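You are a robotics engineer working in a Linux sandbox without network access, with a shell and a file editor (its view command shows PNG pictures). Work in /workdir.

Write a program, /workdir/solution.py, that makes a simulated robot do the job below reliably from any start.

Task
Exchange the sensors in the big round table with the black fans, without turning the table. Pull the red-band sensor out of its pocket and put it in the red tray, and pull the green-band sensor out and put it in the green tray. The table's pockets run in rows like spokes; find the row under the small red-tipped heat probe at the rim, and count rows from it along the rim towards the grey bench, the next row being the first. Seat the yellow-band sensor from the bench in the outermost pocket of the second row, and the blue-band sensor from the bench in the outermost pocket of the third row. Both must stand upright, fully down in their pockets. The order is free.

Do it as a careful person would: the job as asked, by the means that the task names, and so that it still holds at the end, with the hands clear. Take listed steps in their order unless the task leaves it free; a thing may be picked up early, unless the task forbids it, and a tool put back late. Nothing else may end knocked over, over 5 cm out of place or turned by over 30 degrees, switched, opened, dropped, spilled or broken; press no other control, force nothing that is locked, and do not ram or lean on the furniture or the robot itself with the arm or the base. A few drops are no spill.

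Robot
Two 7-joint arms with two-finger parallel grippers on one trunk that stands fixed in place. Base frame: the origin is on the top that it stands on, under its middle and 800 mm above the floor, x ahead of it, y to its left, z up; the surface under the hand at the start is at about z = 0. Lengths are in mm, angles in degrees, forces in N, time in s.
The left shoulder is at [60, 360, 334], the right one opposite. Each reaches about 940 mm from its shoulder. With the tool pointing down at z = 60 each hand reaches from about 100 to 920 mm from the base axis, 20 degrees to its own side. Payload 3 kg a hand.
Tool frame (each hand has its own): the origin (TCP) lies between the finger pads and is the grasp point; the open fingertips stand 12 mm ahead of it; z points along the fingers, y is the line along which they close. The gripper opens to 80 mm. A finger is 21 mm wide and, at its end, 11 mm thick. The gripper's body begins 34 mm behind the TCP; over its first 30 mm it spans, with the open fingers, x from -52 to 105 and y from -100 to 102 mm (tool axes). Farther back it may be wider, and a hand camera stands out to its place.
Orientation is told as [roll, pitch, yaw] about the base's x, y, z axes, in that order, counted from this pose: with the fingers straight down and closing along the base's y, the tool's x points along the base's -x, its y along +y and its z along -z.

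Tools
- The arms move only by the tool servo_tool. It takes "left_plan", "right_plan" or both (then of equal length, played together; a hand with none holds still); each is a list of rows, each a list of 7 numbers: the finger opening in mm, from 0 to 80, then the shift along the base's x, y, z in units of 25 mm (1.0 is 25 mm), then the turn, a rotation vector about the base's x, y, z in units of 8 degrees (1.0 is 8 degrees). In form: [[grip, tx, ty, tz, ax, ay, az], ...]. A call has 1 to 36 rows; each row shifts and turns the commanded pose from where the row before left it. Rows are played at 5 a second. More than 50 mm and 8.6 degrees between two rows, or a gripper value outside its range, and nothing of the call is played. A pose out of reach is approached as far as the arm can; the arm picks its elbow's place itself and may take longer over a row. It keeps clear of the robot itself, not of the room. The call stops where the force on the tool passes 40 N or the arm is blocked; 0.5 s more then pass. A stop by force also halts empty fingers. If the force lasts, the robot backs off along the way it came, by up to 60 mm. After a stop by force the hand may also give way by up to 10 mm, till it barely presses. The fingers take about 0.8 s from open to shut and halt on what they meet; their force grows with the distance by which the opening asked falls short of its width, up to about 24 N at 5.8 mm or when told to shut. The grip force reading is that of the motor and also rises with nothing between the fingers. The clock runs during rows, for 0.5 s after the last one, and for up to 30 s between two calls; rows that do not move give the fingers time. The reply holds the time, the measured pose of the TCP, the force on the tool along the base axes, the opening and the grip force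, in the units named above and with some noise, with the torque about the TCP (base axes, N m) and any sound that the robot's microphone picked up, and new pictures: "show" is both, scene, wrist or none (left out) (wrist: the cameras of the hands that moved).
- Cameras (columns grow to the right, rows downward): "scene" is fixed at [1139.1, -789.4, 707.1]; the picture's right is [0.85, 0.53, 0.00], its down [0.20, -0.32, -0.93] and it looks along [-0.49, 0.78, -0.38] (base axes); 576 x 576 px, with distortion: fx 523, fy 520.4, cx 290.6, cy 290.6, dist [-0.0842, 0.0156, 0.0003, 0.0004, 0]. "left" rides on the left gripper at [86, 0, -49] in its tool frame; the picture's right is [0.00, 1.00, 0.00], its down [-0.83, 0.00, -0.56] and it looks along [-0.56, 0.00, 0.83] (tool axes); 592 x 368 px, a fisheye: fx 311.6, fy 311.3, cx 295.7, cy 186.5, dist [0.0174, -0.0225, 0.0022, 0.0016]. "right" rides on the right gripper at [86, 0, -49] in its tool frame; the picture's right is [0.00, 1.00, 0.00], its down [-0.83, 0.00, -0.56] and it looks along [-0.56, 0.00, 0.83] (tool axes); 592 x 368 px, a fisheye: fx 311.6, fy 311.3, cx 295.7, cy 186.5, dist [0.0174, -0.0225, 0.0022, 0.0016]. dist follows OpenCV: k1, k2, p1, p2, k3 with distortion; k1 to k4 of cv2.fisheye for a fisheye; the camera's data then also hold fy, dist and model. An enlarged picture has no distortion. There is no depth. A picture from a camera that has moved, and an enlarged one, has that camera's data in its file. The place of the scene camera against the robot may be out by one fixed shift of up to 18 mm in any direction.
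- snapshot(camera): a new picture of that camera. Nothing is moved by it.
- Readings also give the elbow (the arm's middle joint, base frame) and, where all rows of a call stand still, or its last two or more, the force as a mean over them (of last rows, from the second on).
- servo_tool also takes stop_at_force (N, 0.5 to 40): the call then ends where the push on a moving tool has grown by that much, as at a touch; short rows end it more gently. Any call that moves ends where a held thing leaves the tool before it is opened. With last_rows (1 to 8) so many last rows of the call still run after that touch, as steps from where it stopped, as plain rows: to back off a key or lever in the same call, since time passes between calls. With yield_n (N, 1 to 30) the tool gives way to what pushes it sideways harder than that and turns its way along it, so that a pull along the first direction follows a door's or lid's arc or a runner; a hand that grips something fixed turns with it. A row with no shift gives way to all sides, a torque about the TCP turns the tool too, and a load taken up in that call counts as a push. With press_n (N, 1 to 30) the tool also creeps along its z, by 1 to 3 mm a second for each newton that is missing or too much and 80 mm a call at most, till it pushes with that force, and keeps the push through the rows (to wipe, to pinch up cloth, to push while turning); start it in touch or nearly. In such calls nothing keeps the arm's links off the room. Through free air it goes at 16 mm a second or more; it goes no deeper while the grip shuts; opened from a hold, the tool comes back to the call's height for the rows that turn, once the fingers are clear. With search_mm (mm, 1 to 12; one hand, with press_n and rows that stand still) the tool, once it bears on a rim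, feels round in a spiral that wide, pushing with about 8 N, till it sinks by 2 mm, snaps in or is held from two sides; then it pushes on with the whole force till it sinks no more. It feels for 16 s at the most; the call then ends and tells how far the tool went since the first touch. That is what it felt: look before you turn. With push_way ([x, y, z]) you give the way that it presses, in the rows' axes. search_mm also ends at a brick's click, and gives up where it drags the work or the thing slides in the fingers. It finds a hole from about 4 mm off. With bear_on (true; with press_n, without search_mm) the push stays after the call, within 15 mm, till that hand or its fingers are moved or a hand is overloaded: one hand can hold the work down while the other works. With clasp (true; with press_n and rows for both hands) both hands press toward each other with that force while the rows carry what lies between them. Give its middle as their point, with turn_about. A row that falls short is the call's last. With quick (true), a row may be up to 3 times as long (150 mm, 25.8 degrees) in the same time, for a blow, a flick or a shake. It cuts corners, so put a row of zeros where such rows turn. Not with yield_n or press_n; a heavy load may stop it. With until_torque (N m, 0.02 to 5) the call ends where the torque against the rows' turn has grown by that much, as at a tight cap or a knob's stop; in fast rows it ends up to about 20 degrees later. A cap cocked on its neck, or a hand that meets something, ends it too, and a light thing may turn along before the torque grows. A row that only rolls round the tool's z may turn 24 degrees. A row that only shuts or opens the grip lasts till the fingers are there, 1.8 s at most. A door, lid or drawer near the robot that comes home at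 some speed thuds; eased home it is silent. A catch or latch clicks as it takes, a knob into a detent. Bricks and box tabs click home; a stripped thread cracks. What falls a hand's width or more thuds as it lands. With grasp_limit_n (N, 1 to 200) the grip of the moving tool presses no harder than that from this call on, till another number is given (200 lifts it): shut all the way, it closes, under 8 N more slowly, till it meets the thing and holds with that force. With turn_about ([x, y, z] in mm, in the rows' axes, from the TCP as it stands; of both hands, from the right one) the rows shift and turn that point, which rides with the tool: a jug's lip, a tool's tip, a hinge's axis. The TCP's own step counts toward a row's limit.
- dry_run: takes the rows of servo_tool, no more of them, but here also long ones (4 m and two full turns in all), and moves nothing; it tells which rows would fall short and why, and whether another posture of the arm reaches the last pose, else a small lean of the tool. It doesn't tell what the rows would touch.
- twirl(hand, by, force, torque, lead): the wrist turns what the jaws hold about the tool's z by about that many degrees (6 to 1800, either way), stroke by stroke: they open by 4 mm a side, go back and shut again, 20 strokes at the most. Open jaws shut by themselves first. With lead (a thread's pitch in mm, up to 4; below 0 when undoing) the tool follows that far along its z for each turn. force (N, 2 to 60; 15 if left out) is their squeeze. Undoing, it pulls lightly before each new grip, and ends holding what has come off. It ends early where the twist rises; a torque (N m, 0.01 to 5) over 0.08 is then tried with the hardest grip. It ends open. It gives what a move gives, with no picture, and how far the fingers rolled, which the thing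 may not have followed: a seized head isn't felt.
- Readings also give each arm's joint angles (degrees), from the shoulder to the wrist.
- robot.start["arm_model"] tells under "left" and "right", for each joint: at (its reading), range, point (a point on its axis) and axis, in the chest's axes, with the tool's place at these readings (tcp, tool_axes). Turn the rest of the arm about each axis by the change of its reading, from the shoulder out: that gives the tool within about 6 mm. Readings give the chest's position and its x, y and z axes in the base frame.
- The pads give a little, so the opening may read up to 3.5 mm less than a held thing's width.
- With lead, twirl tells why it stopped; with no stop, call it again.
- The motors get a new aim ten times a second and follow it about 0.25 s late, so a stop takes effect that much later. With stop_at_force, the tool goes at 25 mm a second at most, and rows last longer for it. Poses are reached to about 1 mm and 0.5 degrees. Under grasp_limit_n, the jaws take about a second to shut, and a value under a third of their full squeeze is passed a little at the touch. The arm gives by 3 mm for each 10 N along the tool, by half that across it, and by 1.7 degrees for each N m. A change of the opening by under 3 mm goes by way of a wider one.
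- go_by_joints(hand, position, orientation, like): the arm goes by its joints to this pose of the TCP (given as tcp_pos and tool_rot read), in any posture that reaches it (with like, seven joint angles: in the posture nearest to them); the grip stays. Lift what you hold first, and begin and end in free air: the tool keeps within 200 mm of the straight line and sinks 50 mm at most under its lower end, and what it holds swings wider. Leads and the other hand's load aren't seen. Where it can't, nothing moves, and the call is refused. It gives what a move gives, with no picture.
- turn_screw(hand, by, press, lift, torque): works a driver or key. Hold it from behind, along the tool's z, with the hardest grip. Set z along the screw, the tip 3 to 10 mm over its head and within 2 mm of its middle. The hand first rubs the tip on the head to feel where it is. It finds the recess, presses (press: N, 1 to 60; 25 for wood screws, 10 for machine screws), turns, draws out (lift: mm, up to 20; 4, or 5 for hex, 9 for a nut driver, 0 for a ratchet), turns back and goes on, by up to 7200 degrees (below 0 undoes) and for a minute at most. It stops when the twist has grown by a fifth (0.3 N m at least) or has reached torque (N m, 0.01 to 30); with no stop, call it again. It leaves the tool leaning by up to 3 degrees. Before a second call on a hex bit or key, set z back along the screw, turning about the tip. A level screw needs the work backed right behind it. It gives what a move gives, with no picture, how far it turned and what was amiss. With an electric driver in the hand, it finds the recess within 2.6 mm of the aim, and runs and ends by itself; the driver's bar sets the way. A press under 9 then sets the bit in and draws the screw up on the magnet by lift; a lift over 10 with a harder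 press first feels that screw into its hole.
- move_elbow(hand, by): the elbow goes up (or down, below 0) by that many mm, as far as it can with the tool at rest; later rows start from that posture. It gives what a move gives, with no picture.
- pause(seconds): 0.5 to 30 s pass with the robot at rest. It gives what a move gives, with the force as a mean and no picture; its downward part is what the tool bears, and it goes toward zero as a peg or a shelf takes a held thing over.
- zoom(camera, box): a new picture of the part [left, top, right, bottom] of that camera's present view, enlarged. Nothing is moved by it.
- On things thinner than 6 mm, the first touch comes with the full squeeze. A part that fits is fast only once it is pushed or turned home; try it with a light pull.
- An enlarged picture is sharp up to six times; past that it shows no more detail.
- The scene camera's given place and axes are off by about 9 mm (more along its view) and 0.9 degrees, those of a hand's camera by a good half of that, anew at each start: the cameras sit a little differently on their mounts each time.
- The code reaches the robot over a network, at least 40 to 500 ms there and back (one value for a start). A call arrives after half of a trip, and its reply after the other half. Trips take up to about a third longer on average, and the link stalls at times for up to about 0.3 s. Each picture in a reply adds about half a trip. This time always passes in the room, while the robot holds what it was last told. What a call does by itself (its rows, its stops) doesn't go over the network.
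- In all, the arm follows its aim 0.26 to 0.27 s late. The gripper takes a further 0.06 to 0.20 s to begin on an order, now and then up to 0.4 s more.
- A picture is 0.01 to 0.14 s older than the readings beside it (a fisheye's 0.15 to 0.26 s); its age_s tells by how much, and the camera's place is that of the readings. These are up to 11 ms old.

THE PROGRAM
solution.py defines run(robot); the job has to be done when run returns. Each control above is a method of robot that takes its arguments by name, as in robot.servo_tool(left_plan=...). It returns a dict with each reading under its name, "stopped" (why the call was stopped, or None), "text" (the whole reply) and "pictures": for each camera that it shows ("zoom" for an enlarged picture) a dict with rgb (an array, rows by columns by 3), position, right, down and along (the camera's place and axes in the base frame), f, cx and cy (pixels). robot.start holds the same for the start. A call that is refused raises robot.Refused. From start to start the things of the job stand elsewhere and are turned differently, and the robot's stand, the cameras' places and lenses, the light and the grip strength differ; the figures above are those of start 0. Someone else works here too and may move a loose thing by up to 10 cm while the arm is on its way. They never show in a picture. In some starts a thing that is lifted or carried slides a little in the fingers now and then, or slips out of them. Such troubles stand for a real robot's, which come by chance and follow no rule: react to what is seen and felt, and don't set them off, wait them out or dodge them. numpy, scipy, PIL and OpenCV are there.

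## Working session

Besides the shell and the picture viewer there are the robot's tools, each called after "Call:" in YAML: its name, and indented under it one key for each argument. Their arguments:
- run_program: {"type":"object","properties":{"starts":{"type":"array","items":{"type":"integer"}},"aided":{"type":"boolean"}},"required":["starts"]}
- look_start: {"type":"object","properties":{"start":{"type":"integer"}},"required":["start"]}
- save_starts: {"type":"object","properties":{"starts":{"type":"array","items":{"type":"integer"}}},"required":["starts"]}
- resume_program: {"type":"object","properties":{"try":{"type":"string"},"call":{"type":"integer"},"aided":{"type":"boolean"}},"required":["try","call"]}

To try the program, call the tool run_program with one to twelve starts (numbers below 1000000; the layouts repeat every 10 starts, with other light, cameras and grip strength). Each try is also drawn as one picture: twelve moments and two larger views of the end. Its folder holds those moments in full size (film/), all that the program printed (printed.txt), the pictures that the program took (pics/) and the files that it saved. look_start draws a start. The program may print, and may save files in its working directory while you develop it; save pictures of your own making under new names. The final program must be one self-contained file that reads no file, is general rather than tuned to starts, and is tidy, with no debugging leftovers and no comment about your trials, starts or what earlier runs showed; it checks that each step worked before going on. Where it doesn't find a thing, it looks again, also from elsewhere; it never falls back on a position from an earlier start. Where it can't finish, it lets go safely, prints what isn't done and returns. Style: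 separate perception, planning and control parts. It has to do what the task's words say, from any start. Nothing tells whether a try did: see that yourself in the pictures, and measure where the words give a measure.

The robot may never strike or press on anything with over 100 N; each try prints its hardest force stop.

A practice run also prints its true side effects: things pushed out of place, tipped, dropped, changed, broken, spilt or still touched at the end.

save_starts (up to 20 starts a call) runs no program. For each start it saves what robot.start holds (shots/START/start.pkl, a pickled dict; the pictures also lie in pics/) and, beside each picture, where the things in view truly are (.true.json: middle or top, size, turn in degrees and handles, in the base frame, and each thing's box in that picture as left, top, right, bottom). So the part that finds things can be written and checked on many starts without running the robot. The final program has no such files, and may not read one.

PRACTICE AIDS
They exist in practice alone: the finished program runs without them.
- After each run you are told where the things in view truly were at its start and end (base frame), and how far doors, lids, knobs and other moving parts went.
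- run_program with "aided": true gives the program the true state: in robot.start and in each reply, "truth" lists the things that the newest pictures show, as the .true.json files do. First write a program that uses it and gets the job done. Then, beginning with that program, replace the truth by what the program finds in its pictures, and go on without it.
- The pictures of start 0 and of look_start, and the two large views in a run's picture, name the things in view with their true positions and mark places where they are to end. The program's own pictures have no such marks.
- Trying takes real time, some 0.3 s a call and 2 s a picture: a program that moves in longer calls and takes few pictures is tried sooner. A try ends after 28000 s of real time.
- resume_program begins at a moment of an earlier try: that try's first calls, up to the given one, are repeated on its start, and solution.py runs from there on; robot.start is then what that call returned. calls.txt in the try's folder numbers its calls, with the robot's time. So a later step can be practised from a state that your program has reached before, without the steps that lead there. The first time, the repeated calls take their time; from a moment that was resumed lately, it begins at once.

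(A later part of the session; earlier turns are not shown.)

```bash
cd /workdir; cat src/10_camera.py src/14_table.py src/16_bench.py
```

```text
# ============================================================= perception

def chroma(rgb):
    """Colours without their brightness."""
    logs = np.log(np.asarray(rgb, np.float32) + 12)
    return logs - logs.mean(-1, keepdims=True)


class HandCamera:
    """How the camera really sits, against where its pictures say that it is, and its colour cast."""

    def __init__(self, rgb):
        self.error = np.zeros(6)
        lit = chroma(rgb[(rgb.min(2) > 70) & (rgb.max(2) < 245)])
        cast = np.zeros(3)
        for spread in (0.2, 0.12, 0.06):
            cast = np.median(np.vstack([cast, lit[np.linalg.norm(lit - cast, axis=1) < spread]]), 0)
        self.gains = np.exp(-1.1 * cast)


class View:
    """One picture of the hand camera, wide or enlarged."""

    def __init__(self, picture, camera, hand, opening):
        self.rgb = np.ascontiguousarray(np.minimum(picture["rgb"] * camera.gains + 0.5, 255), np.uint8)
        self.grey = cv2.GaussianBlur(self.rgb.astype(np.float32).mean(2), (0, 0), 0.7)
        self.size = np.array(self.rgb.shape[1::-1])
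        self.camera, self.hand = camera, hand
        axes = np.array([picture["right"], picture["down"], picture["along"]], float).T
        self.told = Pose(np.array(picture["position"], float), Rotation.from_matrix(axes).as_matrix())
        self.f = np.array([picture["f"], picture.get("fy", picture["f"])])
        self.centre = np.array([picture["cx"], picture["cy"]])
        self.fisheye = np.array(picture["dist"]) if picture.get("model") == "fisheye" else None
        self.free = self._not_hidden(opening)

    def _not_hidden(self, opening):
        """Mask of what the fingers do not cover."""
        hidden = np.zeros(self.grey.shape, np.uint8)
        for finger in np.split(finger_points(opening), 2):
            outline = cv2.convexHull(np.clip(self.project(self.hand.place(finger)), -2e4, 2e4).astype(np.int32))
            cv2.fillConvexPoly(hidden, outline, 1)
        if self.fisheye is not None:
            hidden = cv2.dilate(hidden, np.ones((19, 19), np.uint8))
        return hidden == 0

    @property
    def pose(self):
        return self.told.nudged(self.camera.error)

    def seen_from(self, frame):
        """This view with its camera's place told in another frame."""
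        other = copy.copy(self)
        other.told = frame.inverse() @ self.told
        return other

    def _bend(self, angle):
        return 1 + np.polyval(np.r_[self.fisheye[::-1], 0], angle ** 2)

    def project(self, points):
        local = self.pose.inverse().place(points)
        if self.fisheye is None:
            scale = 1 / np.maximum(local[..., 2], 1e-3)
        else:
            off = np.hypot(local[..., 0], local[..., 1]) + 1e-9
            angle = np.minimum(np.arctan2(off, local[..., 2]), 1.4)
            scale = angle * self._bend(angle) / off
        return local[..., :2] * scale[..., None] * self.f + self.centre

    def rays(self, pixels):
        """Directions of pixels in the camera's own axes."""
        flat = (np.asarray(pixels, float) - self.centre) / self.f
        if self.fisheye is not None:
            angle = bent = np.linalg.norm(flat, axis=-1, keepdims=True) + 1e-9
            for _ in range(6):
                angle = bent / self._bend(angle)
            flat = flat * np.tan(angle) / bent
        return normalized(np.concatenate([flat, np.ones_like(flat[..., :1])], -1))

    def on_level(self, pixels, z):
        pose = self.pose
        rays = self.rays(pixels) @ pose.R.T
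        return pose.p + rays * ((z - pose.p[2]) / rays[..., 2:])

    def steepness(self, points):
        """1 for points straight below the camera, 0 for points level with it."""
        return normalized(self.pose.p - points)[..., 2]

    def sees(self, points, margin=2):
        return self._usable(self.project(points), margin)

    def _usable(self, pixels, margin=2):
        inside = ((pixels >= margin) & (pixels <= self.size - 1 - margin)).all(-1)
        at = np.clip(pixels, 0, self.size - 1).astype(int)
        return inside & self.free[at[..., 1], at[..., 0]]

    def sample(self, image, points):
        """Values of an image of this view at points in space, and which of them are seen."""
        pixels = self.project(points)
        flat = pixels.reshape(-1, 2).T[::-1]
        layers = [ndimage.map_coordinates(layer, flat, output=np.float32, order=1, mode="nearest")
                  for layer in np.moveaxis(np.atleast_3d(image), 2, 0)]
        return np.stack(layers, -1).reshape(pixels.shape[:-1] + image.shape[2:]), self._usable(pixels)


class Grid:
    """A level raster for looking at things from straight above: rows along y, columns along x."""

    def __init__(self, low, high, step):
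        self.low, self.step = np.array(low[:2], float), step
        self.xy = np.stack(np.meshgrid(np.arange(low[0], high[0], step), np.arange(low[1], high[1], step)), -1)

    @staticmethod
    def around(point, half, step):
        return Grid(np.asarray(point[:2]) - half, np.asarray(point[:2]) + half + step / 2, step)

    def at(self, z):
        return np.dstack([self.xy, np.full(self.xy.shape[:2], float(z))])

    def cells(self, points):
        """Row and column coordinates of points."""
        return ((points[..., :2] - self.low) / self.step).T[::-1]



def climb(score, start, steps, rounds):
    """Find the top of a score of arrays of parameters, with finer and finer rasters."""
    best, steps = np.array(start, float), np.array(steps, float)
    raster = np.array(list(itertools.product(range(-2, 3), repeat=len(best))))
    for _ in range(rounds):
        trials = best + raster * steps
        scores = score(trials)
        best, steps = trials[scores.argmax()], steps / 2
    return best, float(scores.max())


def edge_field(views, grid, z, blur, faint):
    """Edges on a level, as complex numbers with twice the angle of their normal, averaged over views."""
    points = grid.at(z)
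    total, count = np.zeros(points.shape[:2], complex), np.zeros(points.shape[:2])
    for view in views:
        grey, seen = view.sample(view.grey, points)
        seen &= view.steepness(points) > 0.55
        along_y, along_x = np.gradient(cv2.GaussianBlur(np.log(grey + 10), (0, 0), blur / grid.step), grid.step)
        slope = along_x + 1j * along_y
        seen = ndimage.minimum_filter(seen, 5)
        total += seen * slope ** 2 / (ndimage.maximum_filter(np.abs(slope), 5) ** 2 + faint ** 2)
        count += seen
    return total / np.maximum(count, 1)


class Outline:
    """Points and normals of a flat figure, in complex numbers."""

    def __init__(self, pieces):
        self.points = np.concatenate([np.broadcast_arrays(*piece)[0] for piece in pieces])
        self.normals = np.concatenate([np.broadcast_arrays(*piece)[1] for piece in pieces])

    def match(self, field, grid, xy, yaw, scale=1.0):
        """How well the edges fit the figure, for arrays of places, yaws and scales."""
        rotor = np.exp(1j * np.radians(yaw))[..., None]
        points = (xy[..., 0] + 1j * xy[..., 1])[..., None] + rotor * np.asarray(scale)[..., None] * self.points
        cells = grid.cells(np.stack([points.real.ravel(), points.imag.ravel()], -1))
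        edges = ndimage.map_coordinates(field, cells, order=1).reshape(points.shape)
        return (edges * np.conj(rotor * self.normals) ** 2).real.mean(-1)


def bar_outline(pockets, inset=0.0):
    """The outer end of a row's bar, with the origin in its outermost pocket and x pointing outward."""
    wide, narrow = POCKET_HALF[0] - inset, POCKET_HALF[1] - inset
    end = BAR_END - OUTER_POCKET
    arc = np.exp(1j * np.radians(np.arange(10, 180, 10)))
    circle = np.r_[arc, -arc]
    pieces = [(end + 1j * np.linspace(-15, 15, 16), 1), (SCREW_PLACE - OUTER_POCKET + SCREW_RADIUS * circle, circle)]
    for side in (1, -1):
        pieces.append((np.linspace(-20, end - 3, 18) + 1j * side * BAR_HALF_WIDTH, 1j))
        for middle in -POCKET_PITCH * np.arange(pockets):
            pieces.append((middle + side * narrow + 1j * np.linspace(-1, 1, 12) * (wide - narrow), 1))
            pieces.append((middle + side * (1j * (wide - narrow) + narrow * arc), arc))
    return Outline(pieces)


@dataclass
class Table:
    centre: np.ndarray
    probe_row: float   # bearing of the row under the probe

    def at(self, row, radius, height):
        return self.centre + radius * unit(row) + height * UP

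    def pocket(self, row):
        """The pose of a sensor that is seated in a row's outermost pocket."""
        return Pose.upright(self.at(row, OUTER_POCKET, BAR_HEIGHT - POCKET_DEPTH), row + 90)

    def row_towards(self, point, count):
        """The row so many rows from the probe, along the rim towards a point."""
        return self.probe_row + count * ROW_PITCH * np.sign(wrap(bearing(point - self.centre) - self.probe_row))


def find_table(views):
    """The round table and its probe, or None."""
    eyes = np.array([view.pose.p for view in views])
    grid = Grid(eyes.min(0) - 300, eyes.max(0) + 300, 2.0)
    ring = Grid.around(np.zeros(2), TABLE_RADIUS + 4.5, 2.0).xy @ [1, 1j]
    ring = np.exp(-((np.abs(ring) - TABLE_RADIUS) / 2) ** 2 - 2j * np.angle(ring))
    votes = signal.fftconvolve(edge_field(views, grid, TABLE_Z, 1.5, 0.03), ring).real
    centre = grid.low + grid.step * (np.array(np.unravel_index(votes.argmax(), votes.shape))[::-1] - len(ring) // 2)

    grid = Grid(eyes.min(0) - 300, eyes.max(0) + 300, 1.0)
    field, outline = edge_field(views, grid, TABLE_Z + BAR_HEIGHT, 0.8, 0.03), bar_outline(2, 0.6)
    nearest = bearing(eyes.mean(0)[:2] - centre)
    pivot = centre + OUTER_POCKET * unit(nearest)[:2]

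    def rows_of(trials):
        """Trials: shift of the nearest part of the table, turn about that part, and offset of the rows."""
        middle = pivot + trials[:, :2] - OUTER_POCKET * unit(nearest + trials[:, 2])[:, :2]
        return middle, (nearest + trials[:, 2] + trials[:, 3])[:, None] + ROW_PITCH * np.arange(-3, 4)

    def score(trials):
        middle, rows = rows_of(trials)
        return outline.match(field, grid, middle[:, None] + OUTER_POCKET * unit(rows)[..., :2], rows).mean(1)

    offsets = np.arange(-ROW_PITCH / 2, ROW_PITCH / 2, 0.1)
    offset = offsets[score(np.outer(offsets, [0, 0, 0, 1])).argmax()]
    best, fit = climb(lambda trials: score(np.c_[trials, np.full(len(trials), offset)]), [0, 0, 0], [1.5, 1.5, 0.5], 5)
    middle, rows = rows_of(np.r_[best, offset][None])
    table = Table(np.r_[middle[0], TABLE_Z], rows[0, 0])
    rows = table.probe_row + np.arange(0, 360, ROW_PITCH)
    redness = np.array([probe_redness(views, table, row) for row in rows])
    table.probe_row = wrap(rows[redness.argmax()])
    return table if fit > 0.1 and redness.max() > max(0.2, 2 * np.sort(redness)[-2]) else None


def probe_redness(views, table, row):
    """How red the place of a probe's tip over a row looks in most of the views that show it."""
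    tip = table.at(row, PROBE_RADIUS, PROBE_HEIGHT)
    around = Grid.around(tip, 8, 1.0).at(tip[2])
    reds = [np.percentile(tint(view.sample(view.rgb, around)[0], "red"), 90)
            for view in views if view.sees(tip, 6) and view.steepness(tip) > 0.4]
    return float(np.median(reds)) if len(reds) > 1 else 0.0


def find_pocket(view, expected):
    """The seat in a pocket near the expected one in an enlarged view, or None."""
    grid = Grid.around(expected.p, 42, 0.15)
    top = expected.p + POCKET_DEPTH * UP
    field, outline = edge_field([view], grid, top[2], 0.2, 0.08), bar_outline(2)

    def score(trials):
        return outline.match(field, grid, top[:2] + trials[:, :2], expected.yaw - 90 + trials[:, 2], trials[:, 3])

    shifts = np.arange(-5, 5.1, 0.33)
    trials = np.array(list(itertools.product(shifts, shifts, (-1, 0, 1), np.arange(0.97, 1.04, 0.02))))
    best, fit = climb(score, trials[score(trials).argmax()], [0.15, 0.15, 0.4, 0.006], 3)
    top = view.pose.p + (top + [*best[:2], 0] - view.pose.p) / best[3]
    return Pose.upright(top - POCKET_DEPTH * UP, expected.yaw + best[2]) if fit > 0.35 else None


def patch_outlines(view, colour):
    """Pixels round the largest solid patches of a colour, first those of its full strength."""
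    strength = tint(cv2.GaussianBlur(view.rgb, (0, 0), 0.8), colour) * view.free
    clear = ndimage.binary_erosion(view.free, iterations=3)
    for share in (0.35, 0.2):
        mask = ndimage.binary_closing(strength > share * np.linalg.norm(chroma(BAND_RGB[colour])))
        contours = cv2.findContours(mask.astype(np.uint8), cv2.RETR_EXTERNAL, cv2.CHAIN_APPROX_NONE)[0]
        for contour in sorted(contours, key=cv2.contourArea, reverse=True)[:3]:
            hull = cv2.fillConvexPoly(np.zeros(mask.shape, np.uint8), cv2.convexHull(contour), 1) > 0
            pixels = np.argwhere(hull & ~ndimage.binary_erosion(hull) & clear)[:, ::-1]
            if len(pixels) > 70 and mask[hull & view.free].mean() > 0.6:
                yield pixels


def find_tray(view, colour):
    """The pose of the tray of a colour, from its outline in a wide view, or None."""
    for pixels in patch_outlines(view, colour):
        rays = np.array([view.on_level(pixels, z) for z in np.linspace(0, TRAY_HEIGHT, 7)])
        if view.steepness(rays[-1]).min() < 0.45 or np.ptp(rays[-1], axis=0).max() > 200:
            continue

        def misses(x):
            """For a place, a yaw, and a margin by which blur has widened the outline."""
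            local = Pose.upright([x[0], x[1], 0], x[2]).inverse().place(rays)
            return rounded_box_distance(local[..., :2], TRAY_HALF, 5.0).min(0) - x[3]

        middle, _, angle = cv2.minAreaRect(rays[3, :, :2].astype(np.float32))
        fit = min((least_squares(misses, [*middle, angle + extra, 0], loss="soft_l1") for extra in (0, 90)),
                  key=lambda result: result.cost)
        near = np.abs(fit.fun) < 3
        sectors = np.unique(bearing(rays[3, near] - [*fit.x[:2], 0]) // 20)
        if near.mean() > 0.8 and len(sectors) >= 13 and -5 < fit.x[3] < 4:
            return Pose.upright([*fit.x[:2], 0], fit.x[2])
    return None


def tray_holds(view, tray, colour):
    """Whether an enlarged view shows a thing as large as a sensor inside a tray."""
    local = view.seen_from(tray)
    points = Grid(6 - TRAY_HALF, TRAY_HALF - 6, 1.0).at(10)
    rgb, seen = local.sample(cv2.GaussianBlur(view.rgb, (0, 0), 1.5), points)
    at_rim = local.on_level(local.project(points), TRAY_HEIGHT)
    seen &= (np.abs(at_rim[..., :2]) < TRAY_HALF - 6).all(-1)
    other = seen & (tint(rgb, colour) < 0.1) & (rgb.mean(-1) > 1.2 * np.median(rgb.mean(-1)))
    return bool(60 < other.sum() < 0.6 * seen.sum())


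def level_agreement(views, points):
    """How well the patterns of several views agree on a level raster."""
    total, squares, count = np.zeros((3, *points.shape[:2]), np.float32)
    for view in views:
        patch, seen = view.sample(np.log(cv2.GaussianBlur(view.grey, (0, 0), 0.8) + 20), points)
        seen = ndimage.minimum_filter(seen & (view.steepness(points) > 0.6), 7)
        patch -= cv2.blur(patch, (5, 5))
        patch *= seen / np.sqrt(cv2.blur(patch ** 2, (5, 5)) + 0.015 ** 2)
        total, squares, count = total + patch, squares + patch ** 2, count + seen
    return cv2.blur((total ** 2 - squares) / (count * (count - 1) + 3) * (count > 2), (5, 5))


def fixture_heights(views, grid):
    """Heights of what is taller than the loose things, from the levels at which the views agree."""
    levels = np.arange(0, 150, 6.0)
    agreement = np.array([level_agreement(views, grid.at(z)) for z in levels])
    level, row, column = np.nonzero(agreement > 0.3)
    points, strength = np.c_[grid.xy[row, column], levels[level]], agreement[level, row, column]
    votes = np.zeros(len(points))
    for view in views:
        seen = view.sees(points) & (view.steepness(points) > 0.6)
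        pixels = tuple((view.project(points[seen]) // 3).astype(int).T)
        best_on_ray = np.zeros(view.size // 3 + 1)
        np.maximum.at(best_on_ray, pixels, strength[seen])
        votes[seen] += np.where(strength[seen] > best_on_ray[pixels] - 0.03, 1, -1)
    heights = np.zeros(grid.xy.shape[:2])
    np.maximum.at(heights, (row[votes > 0], column[votes > 0]), levels[level[votes > 0]])
    tall = heights > SENSOR_HEIGHT + 8
    clusters, count = ndimage.label(ndimage.maximum_filter(tall, 7))
    tall &= np.r_[0, ndimage.sum_labels(tall, clusters, np.arange(count) + 1)][clusters] > 80
    return ndimage.grey_dilation(ndimage.grey_closing(ndimage.grey_opening(heights * tall, 2), 25), 3)
```

```bash
cd /workdir; cat src/12_sensor.py; cat dev/log.py dev/drop2.py dev/t14.py dev/t24.py dev/t45.py dev/t46.py dev/off.py dev/ed.py
```

```text
def rounded_box_distance(xy, half, radius):
    """Signed distance from the outline of a rounded rectangle."""
    d = np.abs(xy) - np.asarray(half) + radius
    return np.linalg.norm(np.maximum(d, 0), axis=-1) + np.minimum(d.max(-1), 0) - radius


def peaks(score, least, spacing, count):
    """The best local maxima of a raster, as (row, column)."""
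    rows, columns = np.nonzero((score == ndimage.maximum_filter(score, spacing)) & (score > least))
    order = np.argsort(-score[rows, columns])[:count]
    return list(zip(rows[order], columns[order]))


def spot_connectors(view, grid, foot_z, least, count, yaws=range(0, 180, 10)):
    """Where a sensor may stand on a level: a white ring round a dark opening. Gives (score, pose)."""
    points = grid.at(foot_z + SENSOR_HEIGHT)
    image, seen = view.sample(view.rgb.min(2).astype(np.float32), points)
    if seen.sum() < 400:
        return []
    x, y, width, height = cv2.boundingRect(seen.astype(np.uint8))
    crop = np.s_[y:y + height, x:x + width]
    points, seen, image = points[crop], seen[crop], np.log(image[crop] + 10)
    image = cv2.GaussianBlur(image, (0, 0), 0.3 / grid.step)

    def shifted(layer, shift):
        move = np.c_[np.eye(2), -shift[:2] / grid.step]
        return cv2.warpAffine(layer, move, (width, height), borderMode=cv2.BORDER_REPLICATE)

    best, best_yaw = np.full(image.shape, -9.0, np.float32), np.zeros(image.shape)
    for yaw in yaws:
        inner, outer, walls = [], [], []
        for along, across, length, wall in ((yaw, yaw + 90, 7.0, 4.05), (yaw + 90, yaw, 2.0, 9.75)):
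            strip = sum(shifted(image, t * unit(along)) for t in np.linspace(-length, length, 5)) / 5
            for side in (unit(across), -unit(across)):
                walls.append(shifted(strip, wall * side))
                inner.append(walls[-1] - shifted(strip, (wall - 2.7) * side))
                outer.append(walls[-1] - shifted(strip, (wall + 2.5) * side))
        uneven = np.max(walls, 0) - np.min(walls, 0)
        score = np.minimum(np.min(inner, 0), 0.6) + np.minimum(np.mean(outer, 0), 0.2) - 0.5 * uneven
        best_yaw[score > best] = yaw
        best = np.maximum(best, score)
    spacing = int(24 / grid.step)
    best[~ndimage.minimum_filter(seen, spacing // 2)] = -9
    return [(float(best[at]), Pose.upright(points[at] - SENSOR_HEIGHT * UP, best_yaw[at]))
            for at in peaks(best, least, spacing, count)]


class Mouth:
    """The edges of the white rim on top of a sensor, as traced in one view."""

    def __init__(self, view, pose, reach):
        eye = pose.inverse().place(view.pose.p) - SENSOR_HEIGHT * UP
        points, normals = [], []
        for axis, length, count in ((0, 1.8, 6), (1, 7.0, 10)):
            for outward in np.eye(3)[axis], -np.eye(3)[axis]:
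                # A white wall that shows beside an edge blurs it, unless the wall shows broadly.
                edges = []
                if not 0.05 < MOUTH_DEPTH * (MOUTH_HALF[axis] - eye @ outward) / eye[2] < 1.4:
                    edges.append((MOUTH_HALF[axis] * outward + SENSOR_HEIGHT * UP, outward))
                if eye @ outward < SHELL_HALF[axis] + 0.02 * eye[2]:
                    edges.append((SHELL_HALF[axis] * outward + SENSOR_HEIGHT * UP, -outward))
                for middle, to_white in edges:
                    points += list(middle + np.outer(np.linspace(-length, length, count), np.cross(outward, UP)))
                    normals += [to_white] * count
        points, normals = np.array(points), np.array(normals)
        along = np.cross(normals, UP)
        step = 0.05
        offsets = np.arange(-reach, reach + step / 2, step)
        probes = (points[:, None, None] + offsets[:, None, None] * normals[:, None, None]
                  + np.linspace(-0.5, 0.5, 5)[:, None] * along[:, None, None])
        grey, seen = view.sample(view.grey, pose.place(probes))
        rise = ndimage.gaussian_filter1d(grey.mean(2), 3.5, axis=1, order=1, mode="nearest")
        at = rise.argmax(1)
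        good = seen.all((1, 2)) & (at > 0) & (at < len(offsets) - 1) & (rise.max(1) > 0.4)
        rows, at = np.nonzero(good)[0], at[good]
        before, top, after = rise[rows, at - 1], rise[rows, at], rise[rows, at + 1]
        found = offsets[at] + step * 0.5 * (before - after) / (before - 2 * top + after - 1e-9)
        edge = points[good] + found[:, None] * normals[good]
        self.view, self.points, self.count = view, points[good], len(points)
        self.pixels = view.project(pose.place(edge))
        tangent = view.project(pose.place(edge + 0.1 * along[good])) - self.pixels
        mm_per_pixel = np.linalg.norm(pose.place(SENSOR_HEIGHT * UP) - view.pose.p) / view.f[0]
        self.across = normalized(tangent[:, ::-1] * [-1, 1]) * mm_per_pixel

    def misses(self, pose):
        """How far, in mm across the line of sight, the edges lie from those of a pose."""
        return ((self.view.project(pose.place(self.points)) - self.pixels) * self.across).sum(1)

    def agreement(self, pose, tolerance=0.3):
        return (np.abs(self.misses(pose)) < tolerance).sum() / self.count


def about_mouth(pose, change):
    """A sensor's pose, shifted and turned about its mouth."""
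    top = Pose(SENSOR_HEIGHT * UP, np.eye(3))
    return (pose @ top).nudged(change) @ top.inverse()


def fit_mouth(view, pose):
    """Refine a sensor's place and yaw; also gives the traced mouth and the share of it that fits."""
    change, mouth = np.zeros(4), None

    def moved(c):
        return about_mouth(pose, [6 * c[0], 6 * c[1], 8 * c[2], 0, 0, 10 * c[3]])

    for reach in (1.1, 0.8, 0.7):
        mouth = Mouth(view, moved(change), reach)
        if len(mouth.points) < 12:
            return pose, mouth, 0.0
        change = least_squares(lambda c: np.r_[mouth.misses(moved(c)) / 0.06, c], change, loss="soft_l1").x
    return moved(change), mouth, mouth.agreement(moved(change))


BAND_RGB = {"red": (170, 35, 45), "green": (35, 115, 50), "yellow": (205, 160, 35), "blue": (40, 105, 175)}


def tint(rgb, colour):
    """How strongly pixels show a colour (0 for grey and for other colours)."""
    shown = chroma(rgb)
    along = shown @ normalized(chroma(BAND_RGB[colour]))
    return np.where(along > 0.88 * np.linalg.norm(shown, axis=-1), along, 0)


def outline(part):
    """Points round a part of a sensor, at height 0, and the directions that they face."""
    half, power = np.r_[part[2], 1.0], part[3]
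    outward = unit(np.arange(0, 360, 9.0)) * half
    points = outward / (np.abs(outward / half) ** power).sum(1, keepdims=True) ** (1 / power)
    return points, normalized(np.sign(points) * np.abs(points / half) ** (power - 1) / half)


def band_colour(view, pose):
    """The colour of the band of a sensor at a pose; None if it has none or the connector hides it."""
    ring, normals = outline(BAND)
    shown = normals @ normalized(pose.inverse().place(view.pose.p) - BAND_HEIGHT * UP) > 0.1
    if shown.sum() < 5:
        return None
    heights = BAND_HEIGHT + np.linspace(-2.5, 2.5, 11)
    rgb, _ = view.sample(view.rgb, pose.place(ring[shown, None] + heights[:, None] * UP))
    white, _ = view.sample(view.rgb, pose.place(ring * [0.88, 0.8, 1] + SENSOR_HEIGHT * UP))
    white = np.median(white, 0)
    strength = {colour: np.percentile(tint(rgb * white.mean() / white, colour).max(1), 60) for colour in BAND_RGB}
    colour = max(strength, key=strength.get)
    return colour if strength[colour] > 0.2 else None


@dataclass
class Sighting:
    colour: str
    pose: Pose
    mouth: Mouth


def standing_sensor(view, guess, half=16.0):
    """The sensor that stands near a guessed place in an enlarged view, or None."""
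    for _, pose in spot_connectors(view, Grid.around(guess, half + 12, 0.35), guess[2], 0.2, 2, range(0, 180, 5)):
        pose, mouth, agreement = fit_mouth(view, pose)
        if agreement > 0.7:
            return Sighting(band_colour(view, pose), pose, mouth)
    return None


def band_tilt(view, pose, colour):
    """The turn about its mouth's long axis that puts a sensor's band where the view shows it."""
    eye = pose.inverse().place(view.pose.p) - SENSOR_HEIGHT * UP
    head_on = -np.degrees(np.arctan2(eye[1], eye[2]))
    aside = np.arange(-55, 55.1, 0.25)
    line = np.linspace([-6, 4.9, BAND_HEIGHT], [6, 4.9, BAND_HEIGHT], 9) - SENSOR_HEIGHT * UP
    points = np.array([line * [1, np.copysign(1, angle), 1] @ turn([head_on + angle, 0, 0]).T for angle in aside])
    strength = np.median(tint(view.sample(view.rgb, pose.place(points + SENSOR_HEIGHT * UP))[0], colour), 1)
    ridge = strength - ndimage.grey_opening(strength, 80)
    if ridge.max() < 0.15:
        return head_on      # only from there does the connector hide the band
    top = np.argmax(ridge * np.exp(-((head_on + aside) / 30) ** 2))
    runs, _ = ndimage.label(ridge > ridge[top] / 2)
    return head_on + np.average(aside, weights=ridge * (runs == runs[top]))


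def held_sensor(view, grasped, colour):
    """The pose of the sensor between the fingers, which may have sunk and tilted since it was grasped, or None."""
    local = view.seen_from(grasped)
    local.free = np.ones_like(view.free)
    grid, yaws = Grid.around(np.zeros(2), 24, 0.35), range(-15, 16, 5)
    spots = [spot for z in range(0, -21, -4) for spot in spot_connectors(local, grid, z, 0.12, 1, yaws)]
    best, best_score = None, 0.6
    for _, pose in sorted(spots, key=lambda spot: -spot[0]):
        for _ in range(3):
            pose, _, agreement = fit_mouth(local, pose)
            pose = about_mouth(pose, [0, 0, 0, band_tilt(local, pose, colour), 0, 0])
        slide = pose.place(SENSOR_HEIGHT * UP) - SENSOR_HEIGHT * UP
        between_fingers = abs(grasped.R @ slide @ view.hand.R[:, 1]) < 4
        score = agreement - 0.12 * max(0.0, slide[2] - 2)
        if score > best_score and between_fingers and np.linalg.norm(slide) < 26:
            best, best_score = grasped @ pose, score
        if best_score > 0.85:
            break
    return best


def band_rays(view, colour):
    """Directions from the camera to the narrow patches of a band's colour in an enlarged view."""
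    patches, _ = ndimage.label((tint(cv2.GaussianBlur(view.rgb, (0, 0), 1.0), colour) > 0.15) & view.free)
    depth, rays = ndimage.distance_transform_edt(patches), []
    for label, box in enumerate(ndimage.find_objects(patches), 1):
        patch = patches[box] == label
        middle = np.argwhere(patch).mean(0)[::-1] + [box[1].start, box[0].start]
        ray = view.pose.R @ view.rays(middle)
        mm_per_pixel = (view.pose.p[2] - TABLE_Z / 2) / max(-ray[2], 1e-3) / view.f[0]
        narrow = depth[box][patch].max() * mm_per_pixel < 4 and max(patch.shape) * mm_per_pixel < 50
        if ray[2] < -0.4 and narrow and patch.sum() * mm_per_pixel ** 2 > 7:
            rays.append(ray)
    return rays


def crossings(eye, rays, other_eye, other_rays):
    """The points at which rays from two eyes meet."""
    gap, found = other_eye - eye, []
    for ray, other_ray in itertools.product(rays, other_rays):
        normal = np.cross(ray, other_ray)
        if np.linalg.norm(normal) > 0.2 and abs(gap @ normalized(normal)) < 4:
            found.append(eye + ray * (np.cross(gap, other_ray) @ normal) / (normal @ normal))
    return found


class Likeness:
    """How much an enlarged view looks like a sensor at given poses, by its band and its edges; 1 at the most."""

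    def __init__(self, view, colour):
        self.view = view
        self.brightness = np.log(view.grey + 10) / 0.15
        self.strength = tint(cv2.GaussianBlur(view.rgb, (0, 0), 1.5), colour) / 0.3

    def __call__(self, places, axes):
        """For the origins and axes of many poses."""
        def sample(image, points):
            return self.view.sample(image, places[:, None] + points @ axes.transpose(0, 2, 1))[0]

        def step(points, across):
            return np.tanh(np.abs(sample(self.brightness, points + across) - sample(self.brightness, points - across)))

        def mean_round(part, values):
            ring, normals = outline(part)
            weights = np.maximum(sight @ normals.T - 0.15, 0) * np.linalg.norm(np.gradient(ring, axis=0), axis=1)
            return (values(ring) * weights).sum(1) / (weights.sum(1) + 1.0)

        def flanks(part, heights):
            ring = outline(part)[0]
            points = ring[(aside @ ring.T).argmax(-1)]
            return np.concatenate([points + z * UP for z in heights], 1), np.tile(aside, (1, len(heights), 1))

        def band(ring):
            on, below, above = (sample(self.strength, ring + (BAND_HEIGHT + z) * UP) for z in (0, -3.2, 3.2))
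            return np.tanh(on - np.maximum(below, above))

        sight = normalized(np.einsum("nij,ni->nj", axes, self.view.pose.p - places) - SENSOR_HEIGHT / 2 * UP)
        aside = normalized(np.cross(sight, UP))[:, None] * [[1], [-1]]
        ends, out = flanks(BAND, [BAND_HEIGHT])
        band_ends = np.tanh(sample(self.strength, ends - 1.2 * out) - sample(self.strength, ends + 1.2 * out)).mean(1)
        seams = [mean_round(part, lambda ring: step(ring + z * UP, 0.8 * UP))
                 for part, z in ((FOOT, FOOT[0]), (FOOT, FOOT[1]), (SHELL, SHELL[1]))]
        sides = [step(points, 0.8 * out).mean(1) for points, out in
                 (flanks(part, np.linspace(part[0] + 1.5, part[1] - 1.5, 4)) for part in (FOOT, BODY, SHELL))]
        return 0.3 * mean_round(BAND, band) + 0.1 * band_ends + 0.3 * np.mean(seams, 0) + 0.3 * np.mean(sides, 0)


def lying_sensor(view, band, colour, level, headings=range(0, 360, 6), least=0.64):
    """The pose of a sensor that lies on a level or on a bar, with its band's middle near a point, or None."""
    likeness, level, fits = Likeness(view, colour), min(level, TABLE_Z), []
    shifts = np.arange(-6, 6.1, 1.5)
    raster = np.array(list(itertools.product(shifts, shifts, headings)))
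    for (roll, half), raised in itertools.product(zip((0, 90), SENSOR_HALF), (0.0, BAR_HEIGHT)):
        if abs(level + raised + half - band[2]) < 15:
            middle = view.on_level(view.project(band), level + raised + half)
            rest = turn([0, 90, 0]) @ turn(roll * UP)

            def poses(trials):
                axes = turn(trials[:, 2:] * UP) @ rest
                return middle + trials * [1, 1, 0] - BAND_HEIGHT * axes[..., 2], axes

            start = raster[likeness(*poses(raster)).argmax()]
            best, fit = climb(lambda trials: likeness(*poses(trials)), start, [0.7, 0.7, 2.5], 3)
            fits.append((fit - 0.04 * bool(raised), Pose(*(part[0] for part in poses(best[None])))))
    fit, pose = max(fits, key=lambda pair: pair[0], default=(0.0, None))
    return pose if fit > least else None


def adjust(groups, camera):
    """Find the camera's error and the poses of standing sensors that were each seen from several sides.

    Gives the poses and, for each sighting in turn, how badly it fits.
    """
    starts = [Pose.upright(np.median([s.pose.p for s in group], 0), group[-1].pose.yaw) for group in groups]
    slack = np.repeat([8.0, 0.8], 3)

    def poses(x):
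        return [pose.nudged([*c[:3], 0, 0, c[3]]) for pose, c in zip(starts, x[6:].reshape(-1, 4))]

    def edges(x):
        camera.error = x[:6] * slack
        return [s.mouth.misses(facing(pose, s.pose)) for pose, group in zip(poses(x), groups) for s in group]

    x = np.zeros(6 + 4 * len(groups))
    for scale in (20.0, 1.0):
        x = least_squares(lambda x: np.r_[np.concatenate(edges(x)) / 0.15, x[:6], x[6:] / 20], x,
                          loss="soft_l1", f_scale=scale).x
    return poses(x), [np.sqrt(np.mean(misses ** 2)) for misses in edges(x)]


def calibrate(sightings, camera):
    """Set the camera right by the sightings that agree with each other; gives the sensors' poses by colour."""
    sightings = sorted(sightings, key=lambda sighting: sighting.colour)
    while sightings:
        groups = [list(group) for _, group in itertools.groupby(sightings, lambda sighting: sighting.colour)]
        poses, misfits = adjust(groups, camera)
        if max(misfits) < 1.0:
            return {group[0].colour: pose for group, pose in zip(groups, poses)}
        del sightings[int(np.argmax(misfits))]
    return {}

# ---- development logging
import pickle
np.set_printoptions(suppress=True,precision=1,linewidth=200)
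_out=open('log.txt','w',buffering=1)
def LOG(*a): print(*[round(float(x),2) if isinstance(x,float) else x for x in a],file=_out)
def _P(p): return None if not p else f"{p.p} y{p.yaw:.1f} t{p.tilt:.1f}"
def _wrap(cls,name,fmt):
    f=getattr(cls,name)
    def g(self,*a,**k):
        try: r=f(self,*a,**k)
        except Trouble as e: LOG(' !',_n[0],name,e);raise
        m=fmt(self,r,*a,**k)
        if m: LOG(m)
        return r
    setattr(cls,name,g)
_n=[0]
def _count(robot):
    for nm in('servo_tool','go_by_joints','snapshot','zoom'):
        def mk(f):
            def g(**k):
                try: r=f(**k)
                except robot.Refused as e: LOG('  REFUSED',_n[0],e,{a:np.round(b,1) for a,b in k.items() if a in('position','like')});raise
                _n[0]+=1;return r
            return g
        setattr(robot,nm,mk(getattr(robot,nm)))
_wrap(Hand,'_note',lambda s,r,reply,aim:None if r else f"  #{_n[0]} t{reply['t']:.0f} STOP {str(reply['stopped'])[:75]} at {s.pose.p} short {aim.p-s.pose.p} F {s._read('force')} w{s.opening}")
_wrap(Scout,'survey',lambda s,r:(np.save('err.npy',s.hand.camera.error),pickle.dump((s.world.grid.low,s.world.grid.xy.shape,np.packbits(s.world.fixtures==0),s.world.fixtures.shape),open('fix.pkl','wb')),f"#{_n[0]} survey cam {s.hand.camera.error} table {s.world.table.centre} {s.world.table.probe_row:.1f} "+' '.join(f'{c}:{_P(p)}' for c,p in[*s.world.sensors.items(),*s.world.trays.items()]))[-1])
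_wrap(Scout,'confirm',lambda s,r,c:f"  #{_n[0]} confirm {c} {r} {_P(s.world.sensors.get(c))}")
_wrap(Scout,'check_load',lambda s,r:f"  #{_n[0]} load {r} {s.pilot.load.p} {rotvec_of(s.pilot.load.R@s._l0.T)} w{s.hand.opening} at {_P(s.hand.pose@s.pilot.load)}" if hasattr(s,'_l0') else None)
_wrap(Scout,'pocket',lambda s,r,e:f"  #{_n[0]} pocket {_P(r)}")
_wrap(Scout,'find_tray',lambda s,r,c:f"  #{_n[0]} tray {c} {_P(s.world.trays[c])}")
_wrap(Scout,'find_sensor',lambda s,r,c:f"  #{_n[0]} found {c} {_P(s.world.sensors[c])}")
def _cl(s,r,c,g):
    Scout._l0=g.tool.R.T
    R=s.hand.pose.R;return f"#{_n[0]} t{s.hand.reading['t']:.0f} close {c} {r} w{s.hand.opening} h{bearing(R[:,2]):.0f} l{tool_lean(s.hand.pose):.0f} load {g.tool.inverse().p} q{s.hand.joints.round()}"
_wrap(Pilot,'close_on',_cl)
_wrap(Pilot,'_part',lambda s,r:f"#{_n[0]} t{s.hand.reading['t']:.0f} release {_P(r)}")
_wrap(Pilot,'_check',lambda *a:None)
_wrap(Pilot,'back_off',lambda s,r:f"  #{_n[0]} back_off to {s.hand.pose.p}")
_wrap(Job,'_in_place',lambda s,r,c:f"#{_n[0]} in place {c} {r}")
_wrap(Job,'take',lambda *a:None);_wrap(Job,'seat',lambda *a:None)
_wrap(Job,'let_go',lambda *a:f"#{_n[0]} let go")
_wrap(Pilot,'travel',lambda *a:None)
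def _dump(name):
    f=globals()[name]
    def g(*a):
        r=f(*a);v=a[0]
        pickle.dump((dict(k=_n[0],told=(v.told.p,v.told.R),hand=(v.hand.p,v.hand.R),err=v.camera.error),[(x.p,x.R) if isinstance(x,Pose) else x for x in a[1:4]]),open(f'{name}_{_n[0]}.pkl','wb'))
        (name!='held_sensor') and LOG(f'    #{_n[0]} {name}',a[1],_P(r));return r
    globals()[name]=g
_dump('lying_sensor');_dump('held_sensor')
_run=run
def run(robot):
    _count(robot)
    _run(robot)

# ---- practice only: each sensor falls out of the fingers once, somewhere over the bench
_dropped=set()
_travel=Pilot.travel
_rng=np.random.default_rng(int(__import__('os').getcwd().split('start')[-1]) if 'start' in __import__('os').getcwd() else None)
def _tr(self,joints,opening=None):
    c=self.held
    if c and c not in _dropped and c in DROP:
        _dropped.add(c);w=self.world
        for _ in range(200):
            xy=np.mean(w.spots,0)+_rng.uniform(-130,130,3)*[1,1,0]-[60,0,0]
            z=_rng.choice([70,100,140,200,300])
            t=self.hand.pose;g=Pose(xy+z*UP,tool_axes(_rng.uniform(-40,40),_rng.uniform(20,50),180))
            if xy[0]<np.max(w.spots,0)[0]-40 and xy[1]<np.max(w.spots,0)[1]+20 and w.distance(xy[None]+[0,0,10]).min()>35 and w.room(g,30,load=self.load)>15 and (j:=self.planner.posture(g)) is not None:
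                _travel(self,j);LOG('DROP',c,g.p);self._part();self.hand.set_grip(45);self.hand.set_grip(0)
                raise Trouble('test drop')
    _travel(self,joints,opening)
Pilot.travel=_tr
DROP=('green','red','yellow','blue')
exec(open('dev/off.py').read())
st=pickle.load(open('shots/0/start.pkl','rb'));arm=Arm(st,'left')
def world(s):
    T=truth(s);W=World(arm.shoulder);d=np.array(T['fifth outer pocket']['top'])-[901,367,124]
    W.table=Table(np.array([1293.5,676.5,120])+d,-121.7)
    g=Grid([0,-250],[800,850],3.);xy=g.xy-d[:2]
    h=55.*((abs(xy[...,0]-560)<95)&(xy[...,1]<22))+22*((abs(xy[...,0]-518)<22)&(xy[...,1]<-10))+130*(np.hypot(xy[...,0]-400,xy[...,1]-1080)<340)
    W.set_fixtures(g,h)
    for c in('red','green'):t=T[c+' sorting tray'];W.trays[c]=Pose.upright([*t['centre'][:2],0],t['yaw'])
    for c in BAND_RGB:t=T[c+'-band sensor'];W.sensors[c]=Pose.upright(np.array(t['centre'])-18*UP,t['yaw'])
    return W
def desc(W,w,op,c):
    R=w.goal.R;return f"h{bearing(R[:,2]):.0f} l{tool_lean(w.goal):.0f} {'F' if R[2,0]>0 else 'U'} room{w.room:.0f} {w.joints.round().astype(int).tolist()}"
if __name__=='__main__':
  for s in map(int,sys.argv[1:]):
    W=world(s);P=Planner(arm,W);q=P.posture(Pose(np.array([780.,400,300]),tool_axes(15,40,180)))
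    def go(w,op,load=None):
        global q
        r=P.route(q,w.joints,op,load);q=w.joints;return 'NOROUTE' if r is None else len(r)
    for c in('red','green'):
        t=time.time();r=P.pick(c)
        if r is None: print(s,c,'NONE');continue
        g,w=r;a=desc(W,w,g.opening,c),go(w,g.opening);del W.sensors[c];w2=P.lay_in_tray(W.trays[c],g.tool.inverse(),g.width+10)
        print(s,c,g.width,round(g.tool.place([0,0,4])[2],1),*a,'|',w2 and desc(W,w2,g.opening,c),w2 and go(w2,26,g.tool.inverse()),round(time.time()-t,1))
    for c,k in(('yellow',2),('blue',3)):
        seat=W.table.pocket(W.table.row_towards(np.zeros(3),k));t=time.time();r=P.pick_to_seat(c,seat,W.sensors[c])
        if r is None: print(s,c,'NONE');continue
        g,w=r;a=desc(W,w,g.opening,c),go(w,g.opening);del W.sensors[c];w2=P.stand(both_ways(seat),g.tool.inverse(),g.width+10)
        print(s,c,round(g.tool.place([0,0,4])[2],1),*a,'|',desc(W,w2,g.opening,c),go(w2,26,g.tool.inverse()),round(time.time()-t,1));W.sensors[c]=seat
# Monte Carlo: a loose thing is moved by up to 100 mm; is there a plan?
exec(open('dev/t14.py').read().split("if __name__")[0])
from multiprocessing import Pool
def one(k):
    rng=np.random.default_rng(k);s=k%10;W=world(s);P=Planner(arm,W)
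    for c in ROW_OF:W.note_sensor(c,W.sensors[c])
    d=W.table.centre-[1293.5,676.5,120]
    kind=['yellow','blue','red','green'][(k//10)%4];D=W.sensors if kind in ROW_OF else W.trays;old=D.pop(kind)
    for _ in range(100):
        new=Pose.upright(old.p+rng.uniform(40,100)*unit(rng.uniform(0,360)),old.yaw+rng.uniform(-40,40))
        pts=new.place(SENSOR_POINTS if kind in ROW_OF else box_points([-55,-40,0],[55,40,30]))
        if W.distance(pts).min()>10 and pts[:,0].max()<650+d[0] and np.linalg.norm(pts[:,:2],axis=1).min()>60 and all(np.linalg.norm(t.p-new.p)>50 for t in W.trays.values()):break
    D[kind]=new;out=[];t=time.time()
    if kind in TRAY_OF:
        g,w=P.pick(kind);w2=P.lay_in_tray(new,g.tool.inverse(),g.width+13);return k,kind,new.p.round(),'ok' if w2 else 'NOTRAY'
    for c in TRAY_OF: del W.sensors[c]
    seats={c:W.table.pocket(W.table.row_towards(np.zeros(3),n)) for c,n in ROW_OF.items()}
    R={c:P.pick_to_seat(c,seats[c],W.sensors[c]) for c in ROW_OF}
    for c in sorted(ROW_OF,key=lambda c:-min(R[c][1].room,14) if R[c] else 0):
        r=P.pick_to_seat(c,seats[c],W.sensors[c])
        if r: out.append('ok')
        else:
            r=P.pick(c)
            if not r: out.append('NOPICK');continue
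            o=W.sensors.pop(c);w=P.set_down(c,seats[c],o,r[0].tool.inverse(),r[0].width+13);out.append('turn' if w else 'NOTURN')
        W.sensors[c]=seats[c]
    return k,kind,new.p.round(),*out,round(time.time()-t)
if __name__=='__main__':
    for r in Pool(2).imap_unordered(one,range(int(sys.argv[1]),int(sys.argv[2]))): print(r,flush=True)
import sys;A=sys.argv[1:];sys.argv=sys.argv[:1]
exec(open('dev/t14.py').read())
old=PALM
def thick(h):
    return np.vstack([old,box_points([-h,-102,-100],[h,102,-34],8)])
for s in range(10):
    W=world(s);P=Planner(arm,W);out=[]
    for c in BAND_RGB:
        PALM=old
        if c in ROW_OF:
            seat=W.table.pocket(W.table.row_towards(np.zeros(3),ROW_OF[c]));g,w=P.pick_to_seat(c,seat,W.sensors[c]);S=W.sensors.pop(c)
            w2=P.stand(both_ways(seat),g.tool.inverse(),g.width+10);W.sensors[c]=seat
        else:
            g,w=P.pick(c);del W.sensors[c];w2=P.lay_in_tray(W.trays[c],g.tool.inverse(),g.width+10)
        r=[]
        for x in(w,w2):
            for p in(old,thick(31.5)):
                q=x.goal.place(p);r.append(min(W.distance(q,c).min(),q[:,2].min()))
        out.append(f"{c} {r[0]:.0f}>{r[1]:.0f} {r[2]:.0f}>{r[3]:.0f}")
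    print(s,' | '.join(out))
exec(open('/workdir/dev/off.py').read())
ims=[]
for run in sys.argv[1:]:
    cam,V=survey(run);V=V[:8]
    grid=Grid([50,-150],[700,650],2.0)
    for z in(12,):
        E=np.abs(edge_field(V,grid,z,1.2,0.035))
        ims.append(np.dstack([np.clip(E*400,0,255).astype(np.uint8)]*3)[::-1])
    ims.append(np.dstack([((E>0.2)*255).astype(np.uint8)]*3)[::-1])
sheet(ims,'/workdir/dev/a.png',4,1.3)
import sys,json,glob,time,pickle
sys.path.insert(0,'/workdir/dev')
exec(compile(''.join(open(f).read() for f in sorted(glob.glob('/workdir/src/*.py'))),'all','exec'))
from sheet import sheet
CAM_IN_TOOL=Pose(np.array([86.,0,-49]),Rotation.from_matrix(np.array([[0,1,0],[-.827,0,-.562],[-.562,0,.827]]).T).as_matrix())
def loadpic(f,cam,opening=80):
    p=json.load(open(f[:-4]+'.json'));p['rgb']=cv2.imread(f)[:,:,::-1]
    t=Pose(np.array(p['position']),Rotation.from_matrix(np.array([p['right'],p['down'],p['along']]).T).as_matrix())
    v=View(p,cam,t@CAM_IN_TOOL.inverse(),opening);v.name=f.split('/')[-1][:-4];return v
def truth(start):
    T={}
    for c in('scene','left','right'):
        for t in json.load(open(f'/workdir/shots/{start%10}/pics/000_{c}.true.json'))['things']: T.setdefault(t['name'],t)
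    return T
np.set_printoptions(suppress=True,precision=2,linewidth=160)
def survey(run):
    cam=HandCamera(cv2.imread(f'/workdir/runs/{run}/pics/000_left.png')[:,:,::-1]);V=[loadpic(f,cam) for f in sorted(glob.glob(f'/workdir/runs/{run}/pics/*_left.png'))[1:]]
    import os
    if os.path.exists(f'/workdir/runs/{run}/err.npy'): cam.error=np.load(f'/workdir/runs/{run}/err.npy')
    return cam,V
def loadpkl(f,cam,opening=80):
    p=pickle.load(open(f,'rb'))
    t=Pose(np.array(p['position']),Rotation.from_matrix(np.array([p['right'],p['down'],p['along']]).T).as_matrix())
    return View(p,cam,t@CAM_IN_TOOL.inverse(),opening)
def draw(v,pts,col=(0,255,255),im=None,r=1):
    im=v.rgb[:,:,::-1].copy() if im is None else im
    for p in v.project(pts).reshape(-1,2): cv2.circle(im,(int(round(p[0])),int(round(p[1]))),r,col,-1)
    return im
LOG=print
def sub(path,old,new):
    path='/workdir/src/'+path
    s=open(path).read();assert s.count(old)==1,(path,old,s.count(old));open(path,'w').write(s.replace(old,new))
def between(path,a,b,new):
    path='/workdir/src/'+path
    s=open(path).read();i=s.index(a);j=s.index(b,i) if b else len(s);open(path,'w').write(s[:i]+new+s[j:])
```

```bash
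cd /workdir; cp -r src dev/src_v3; grep -h REFUSED runs/*/log.txt | cut -c1-330 | head -12; grep -n -B6 -A3 "no free way" runs/019_start73/log.txt | cut -c1-220 | head -40;  grep -n -B4 -A1 "no free way" runs/019_start61/log.txt | cut -c1-220 | head -24
```

```text
  REFUSED 138 it found no way there; nothing moved {'position': array([175.3,   2.4,  99.9]), 'like': array([  75.3,    4.2,   -5.4,  153.6,   22.4,   33.6, -147.8])}
  REFUSED 222 it found no way there; nothing moved {'position': array([155.3, -91.2, 191.8]), 'like': array([ 81.3,  26.6,   0. , 104.2,  -6.8,  98.9,  -6.7])}
  REFUSED 223 it found no way there; nothing moved {'position': array([155.3, -91.2, 191.8]), 'like': array([ 81.3,  26.6,   0. , 104.2,  -6.8,  98.9,  -6.7])}
  REFUSED 224 it found no way there; nothing moved {'position': array([155.3, -91.2, 191.8]), 'like': array([ 81.3,  26.6,   0. , 104.2,  -6.8,  98.9,  -6.7])}
  REFUSED 301 it found no way there; nothing moved {'position': array([154.7, -91.4, 191.8]), 'like': array([ 81.3,  26.6,   0. , 104.1,  -6.7,  98.9,  -6.7])}
  REFUSED 302 it found no way there; nothing moved {'position': array([154.7, -91.4, 191.8]), 'like': array([ 81.3,  26.6,   0. , 104.1,  -6.7,  98.9,  -6.7])}
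  REFUSED 303 it found no way there; nothing moved {'position': array([154.7, -91.4, 191.8]), 'like': array([ 81.3,  26.6,   0. , 104.1,  -6.7,  98.9,  -6.7])}
  REFUSED 111 it found no way there; nothing moved {'position': array([562.9, 109. , 104.7]), 'like': array([ 26.5,  23. ,  -0. , 124.8,   0. ,  32.2,  53.9])}
  REFUSED 380 it found no way there; nothing moved {'position': array([156.3, -93.2, 190.5]), 'like': array([ 81.2,  27. ,   0. , 103.6,  -6.8,  99. ,  -6.7])}
  REFUSED 381 it found no way there; nothing moved {'position': array([156.3, -93.2, 190.5]), 'like': array([ 81.2,  27. ,   0. , 103.6,  -6.8,  99. ,  -6.7])}
  REFUSED 382 it found no way there; nothing moved {'position': array([156.3, -93.2, 190.5]), 'like': array([ 81.2,  27. ,   0. , 103.6,  -6.8,  99. ,  -6.7])}
  REFUSED 117 it found no way there; nothing moved {'position': array([133.8, 162.2,  98.2]), 'like': array([  71.6,   10. ,  -27.2,  158.8, -141.8,  -27. ,   15.7])}
43-#343 in place green True
44-  #349 confirm blue True [536.2 490.9   1. ] y95.1 t0.0
45-  #352 confirm blue True [536.  490.8   1. ] y95.1 t0.0
46-#354 t415 close blue True w26.6 h-175 l40 load [-15.7  -0.   22.8] q[-13.  42.  -0. 103.  -5.  75.  -5.]
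47-  #358 load True [-16.2   0.3  23.8] [-0.   0.8  0. ] w26.6 at [567.8 492.8  64.1] y95.2 t0.9
48-  #359 back_off to [592.7 495.7 148.8]
49: ! 359 travel no free way was found
50: ! 359 seat no free way was found
51-  #360 back_off to [614.3 497.8 206. ]
52-#366 t446 release [537.5 490.1   0.4] y119.8 t0.1
53-#369 let go
63-  #357 back_off to [438.1 245.2 157. ]
64-    #376 lying_sensor [419.1 312.8   6.7] [421.7 339.2   5.5] y-4.4 t90.0
65-  #376 found blue [421.7 339.2   5.5] y-4.4 t90.0
66-  #377 back_off to [457.3 237.7 235.3]
67: ! 377 travel no free way was found
68: ! 377 take no free way was found
69: ! 377 seat no free way was found
70-  #378 back_off to [462.7 245.9 295. ]
```

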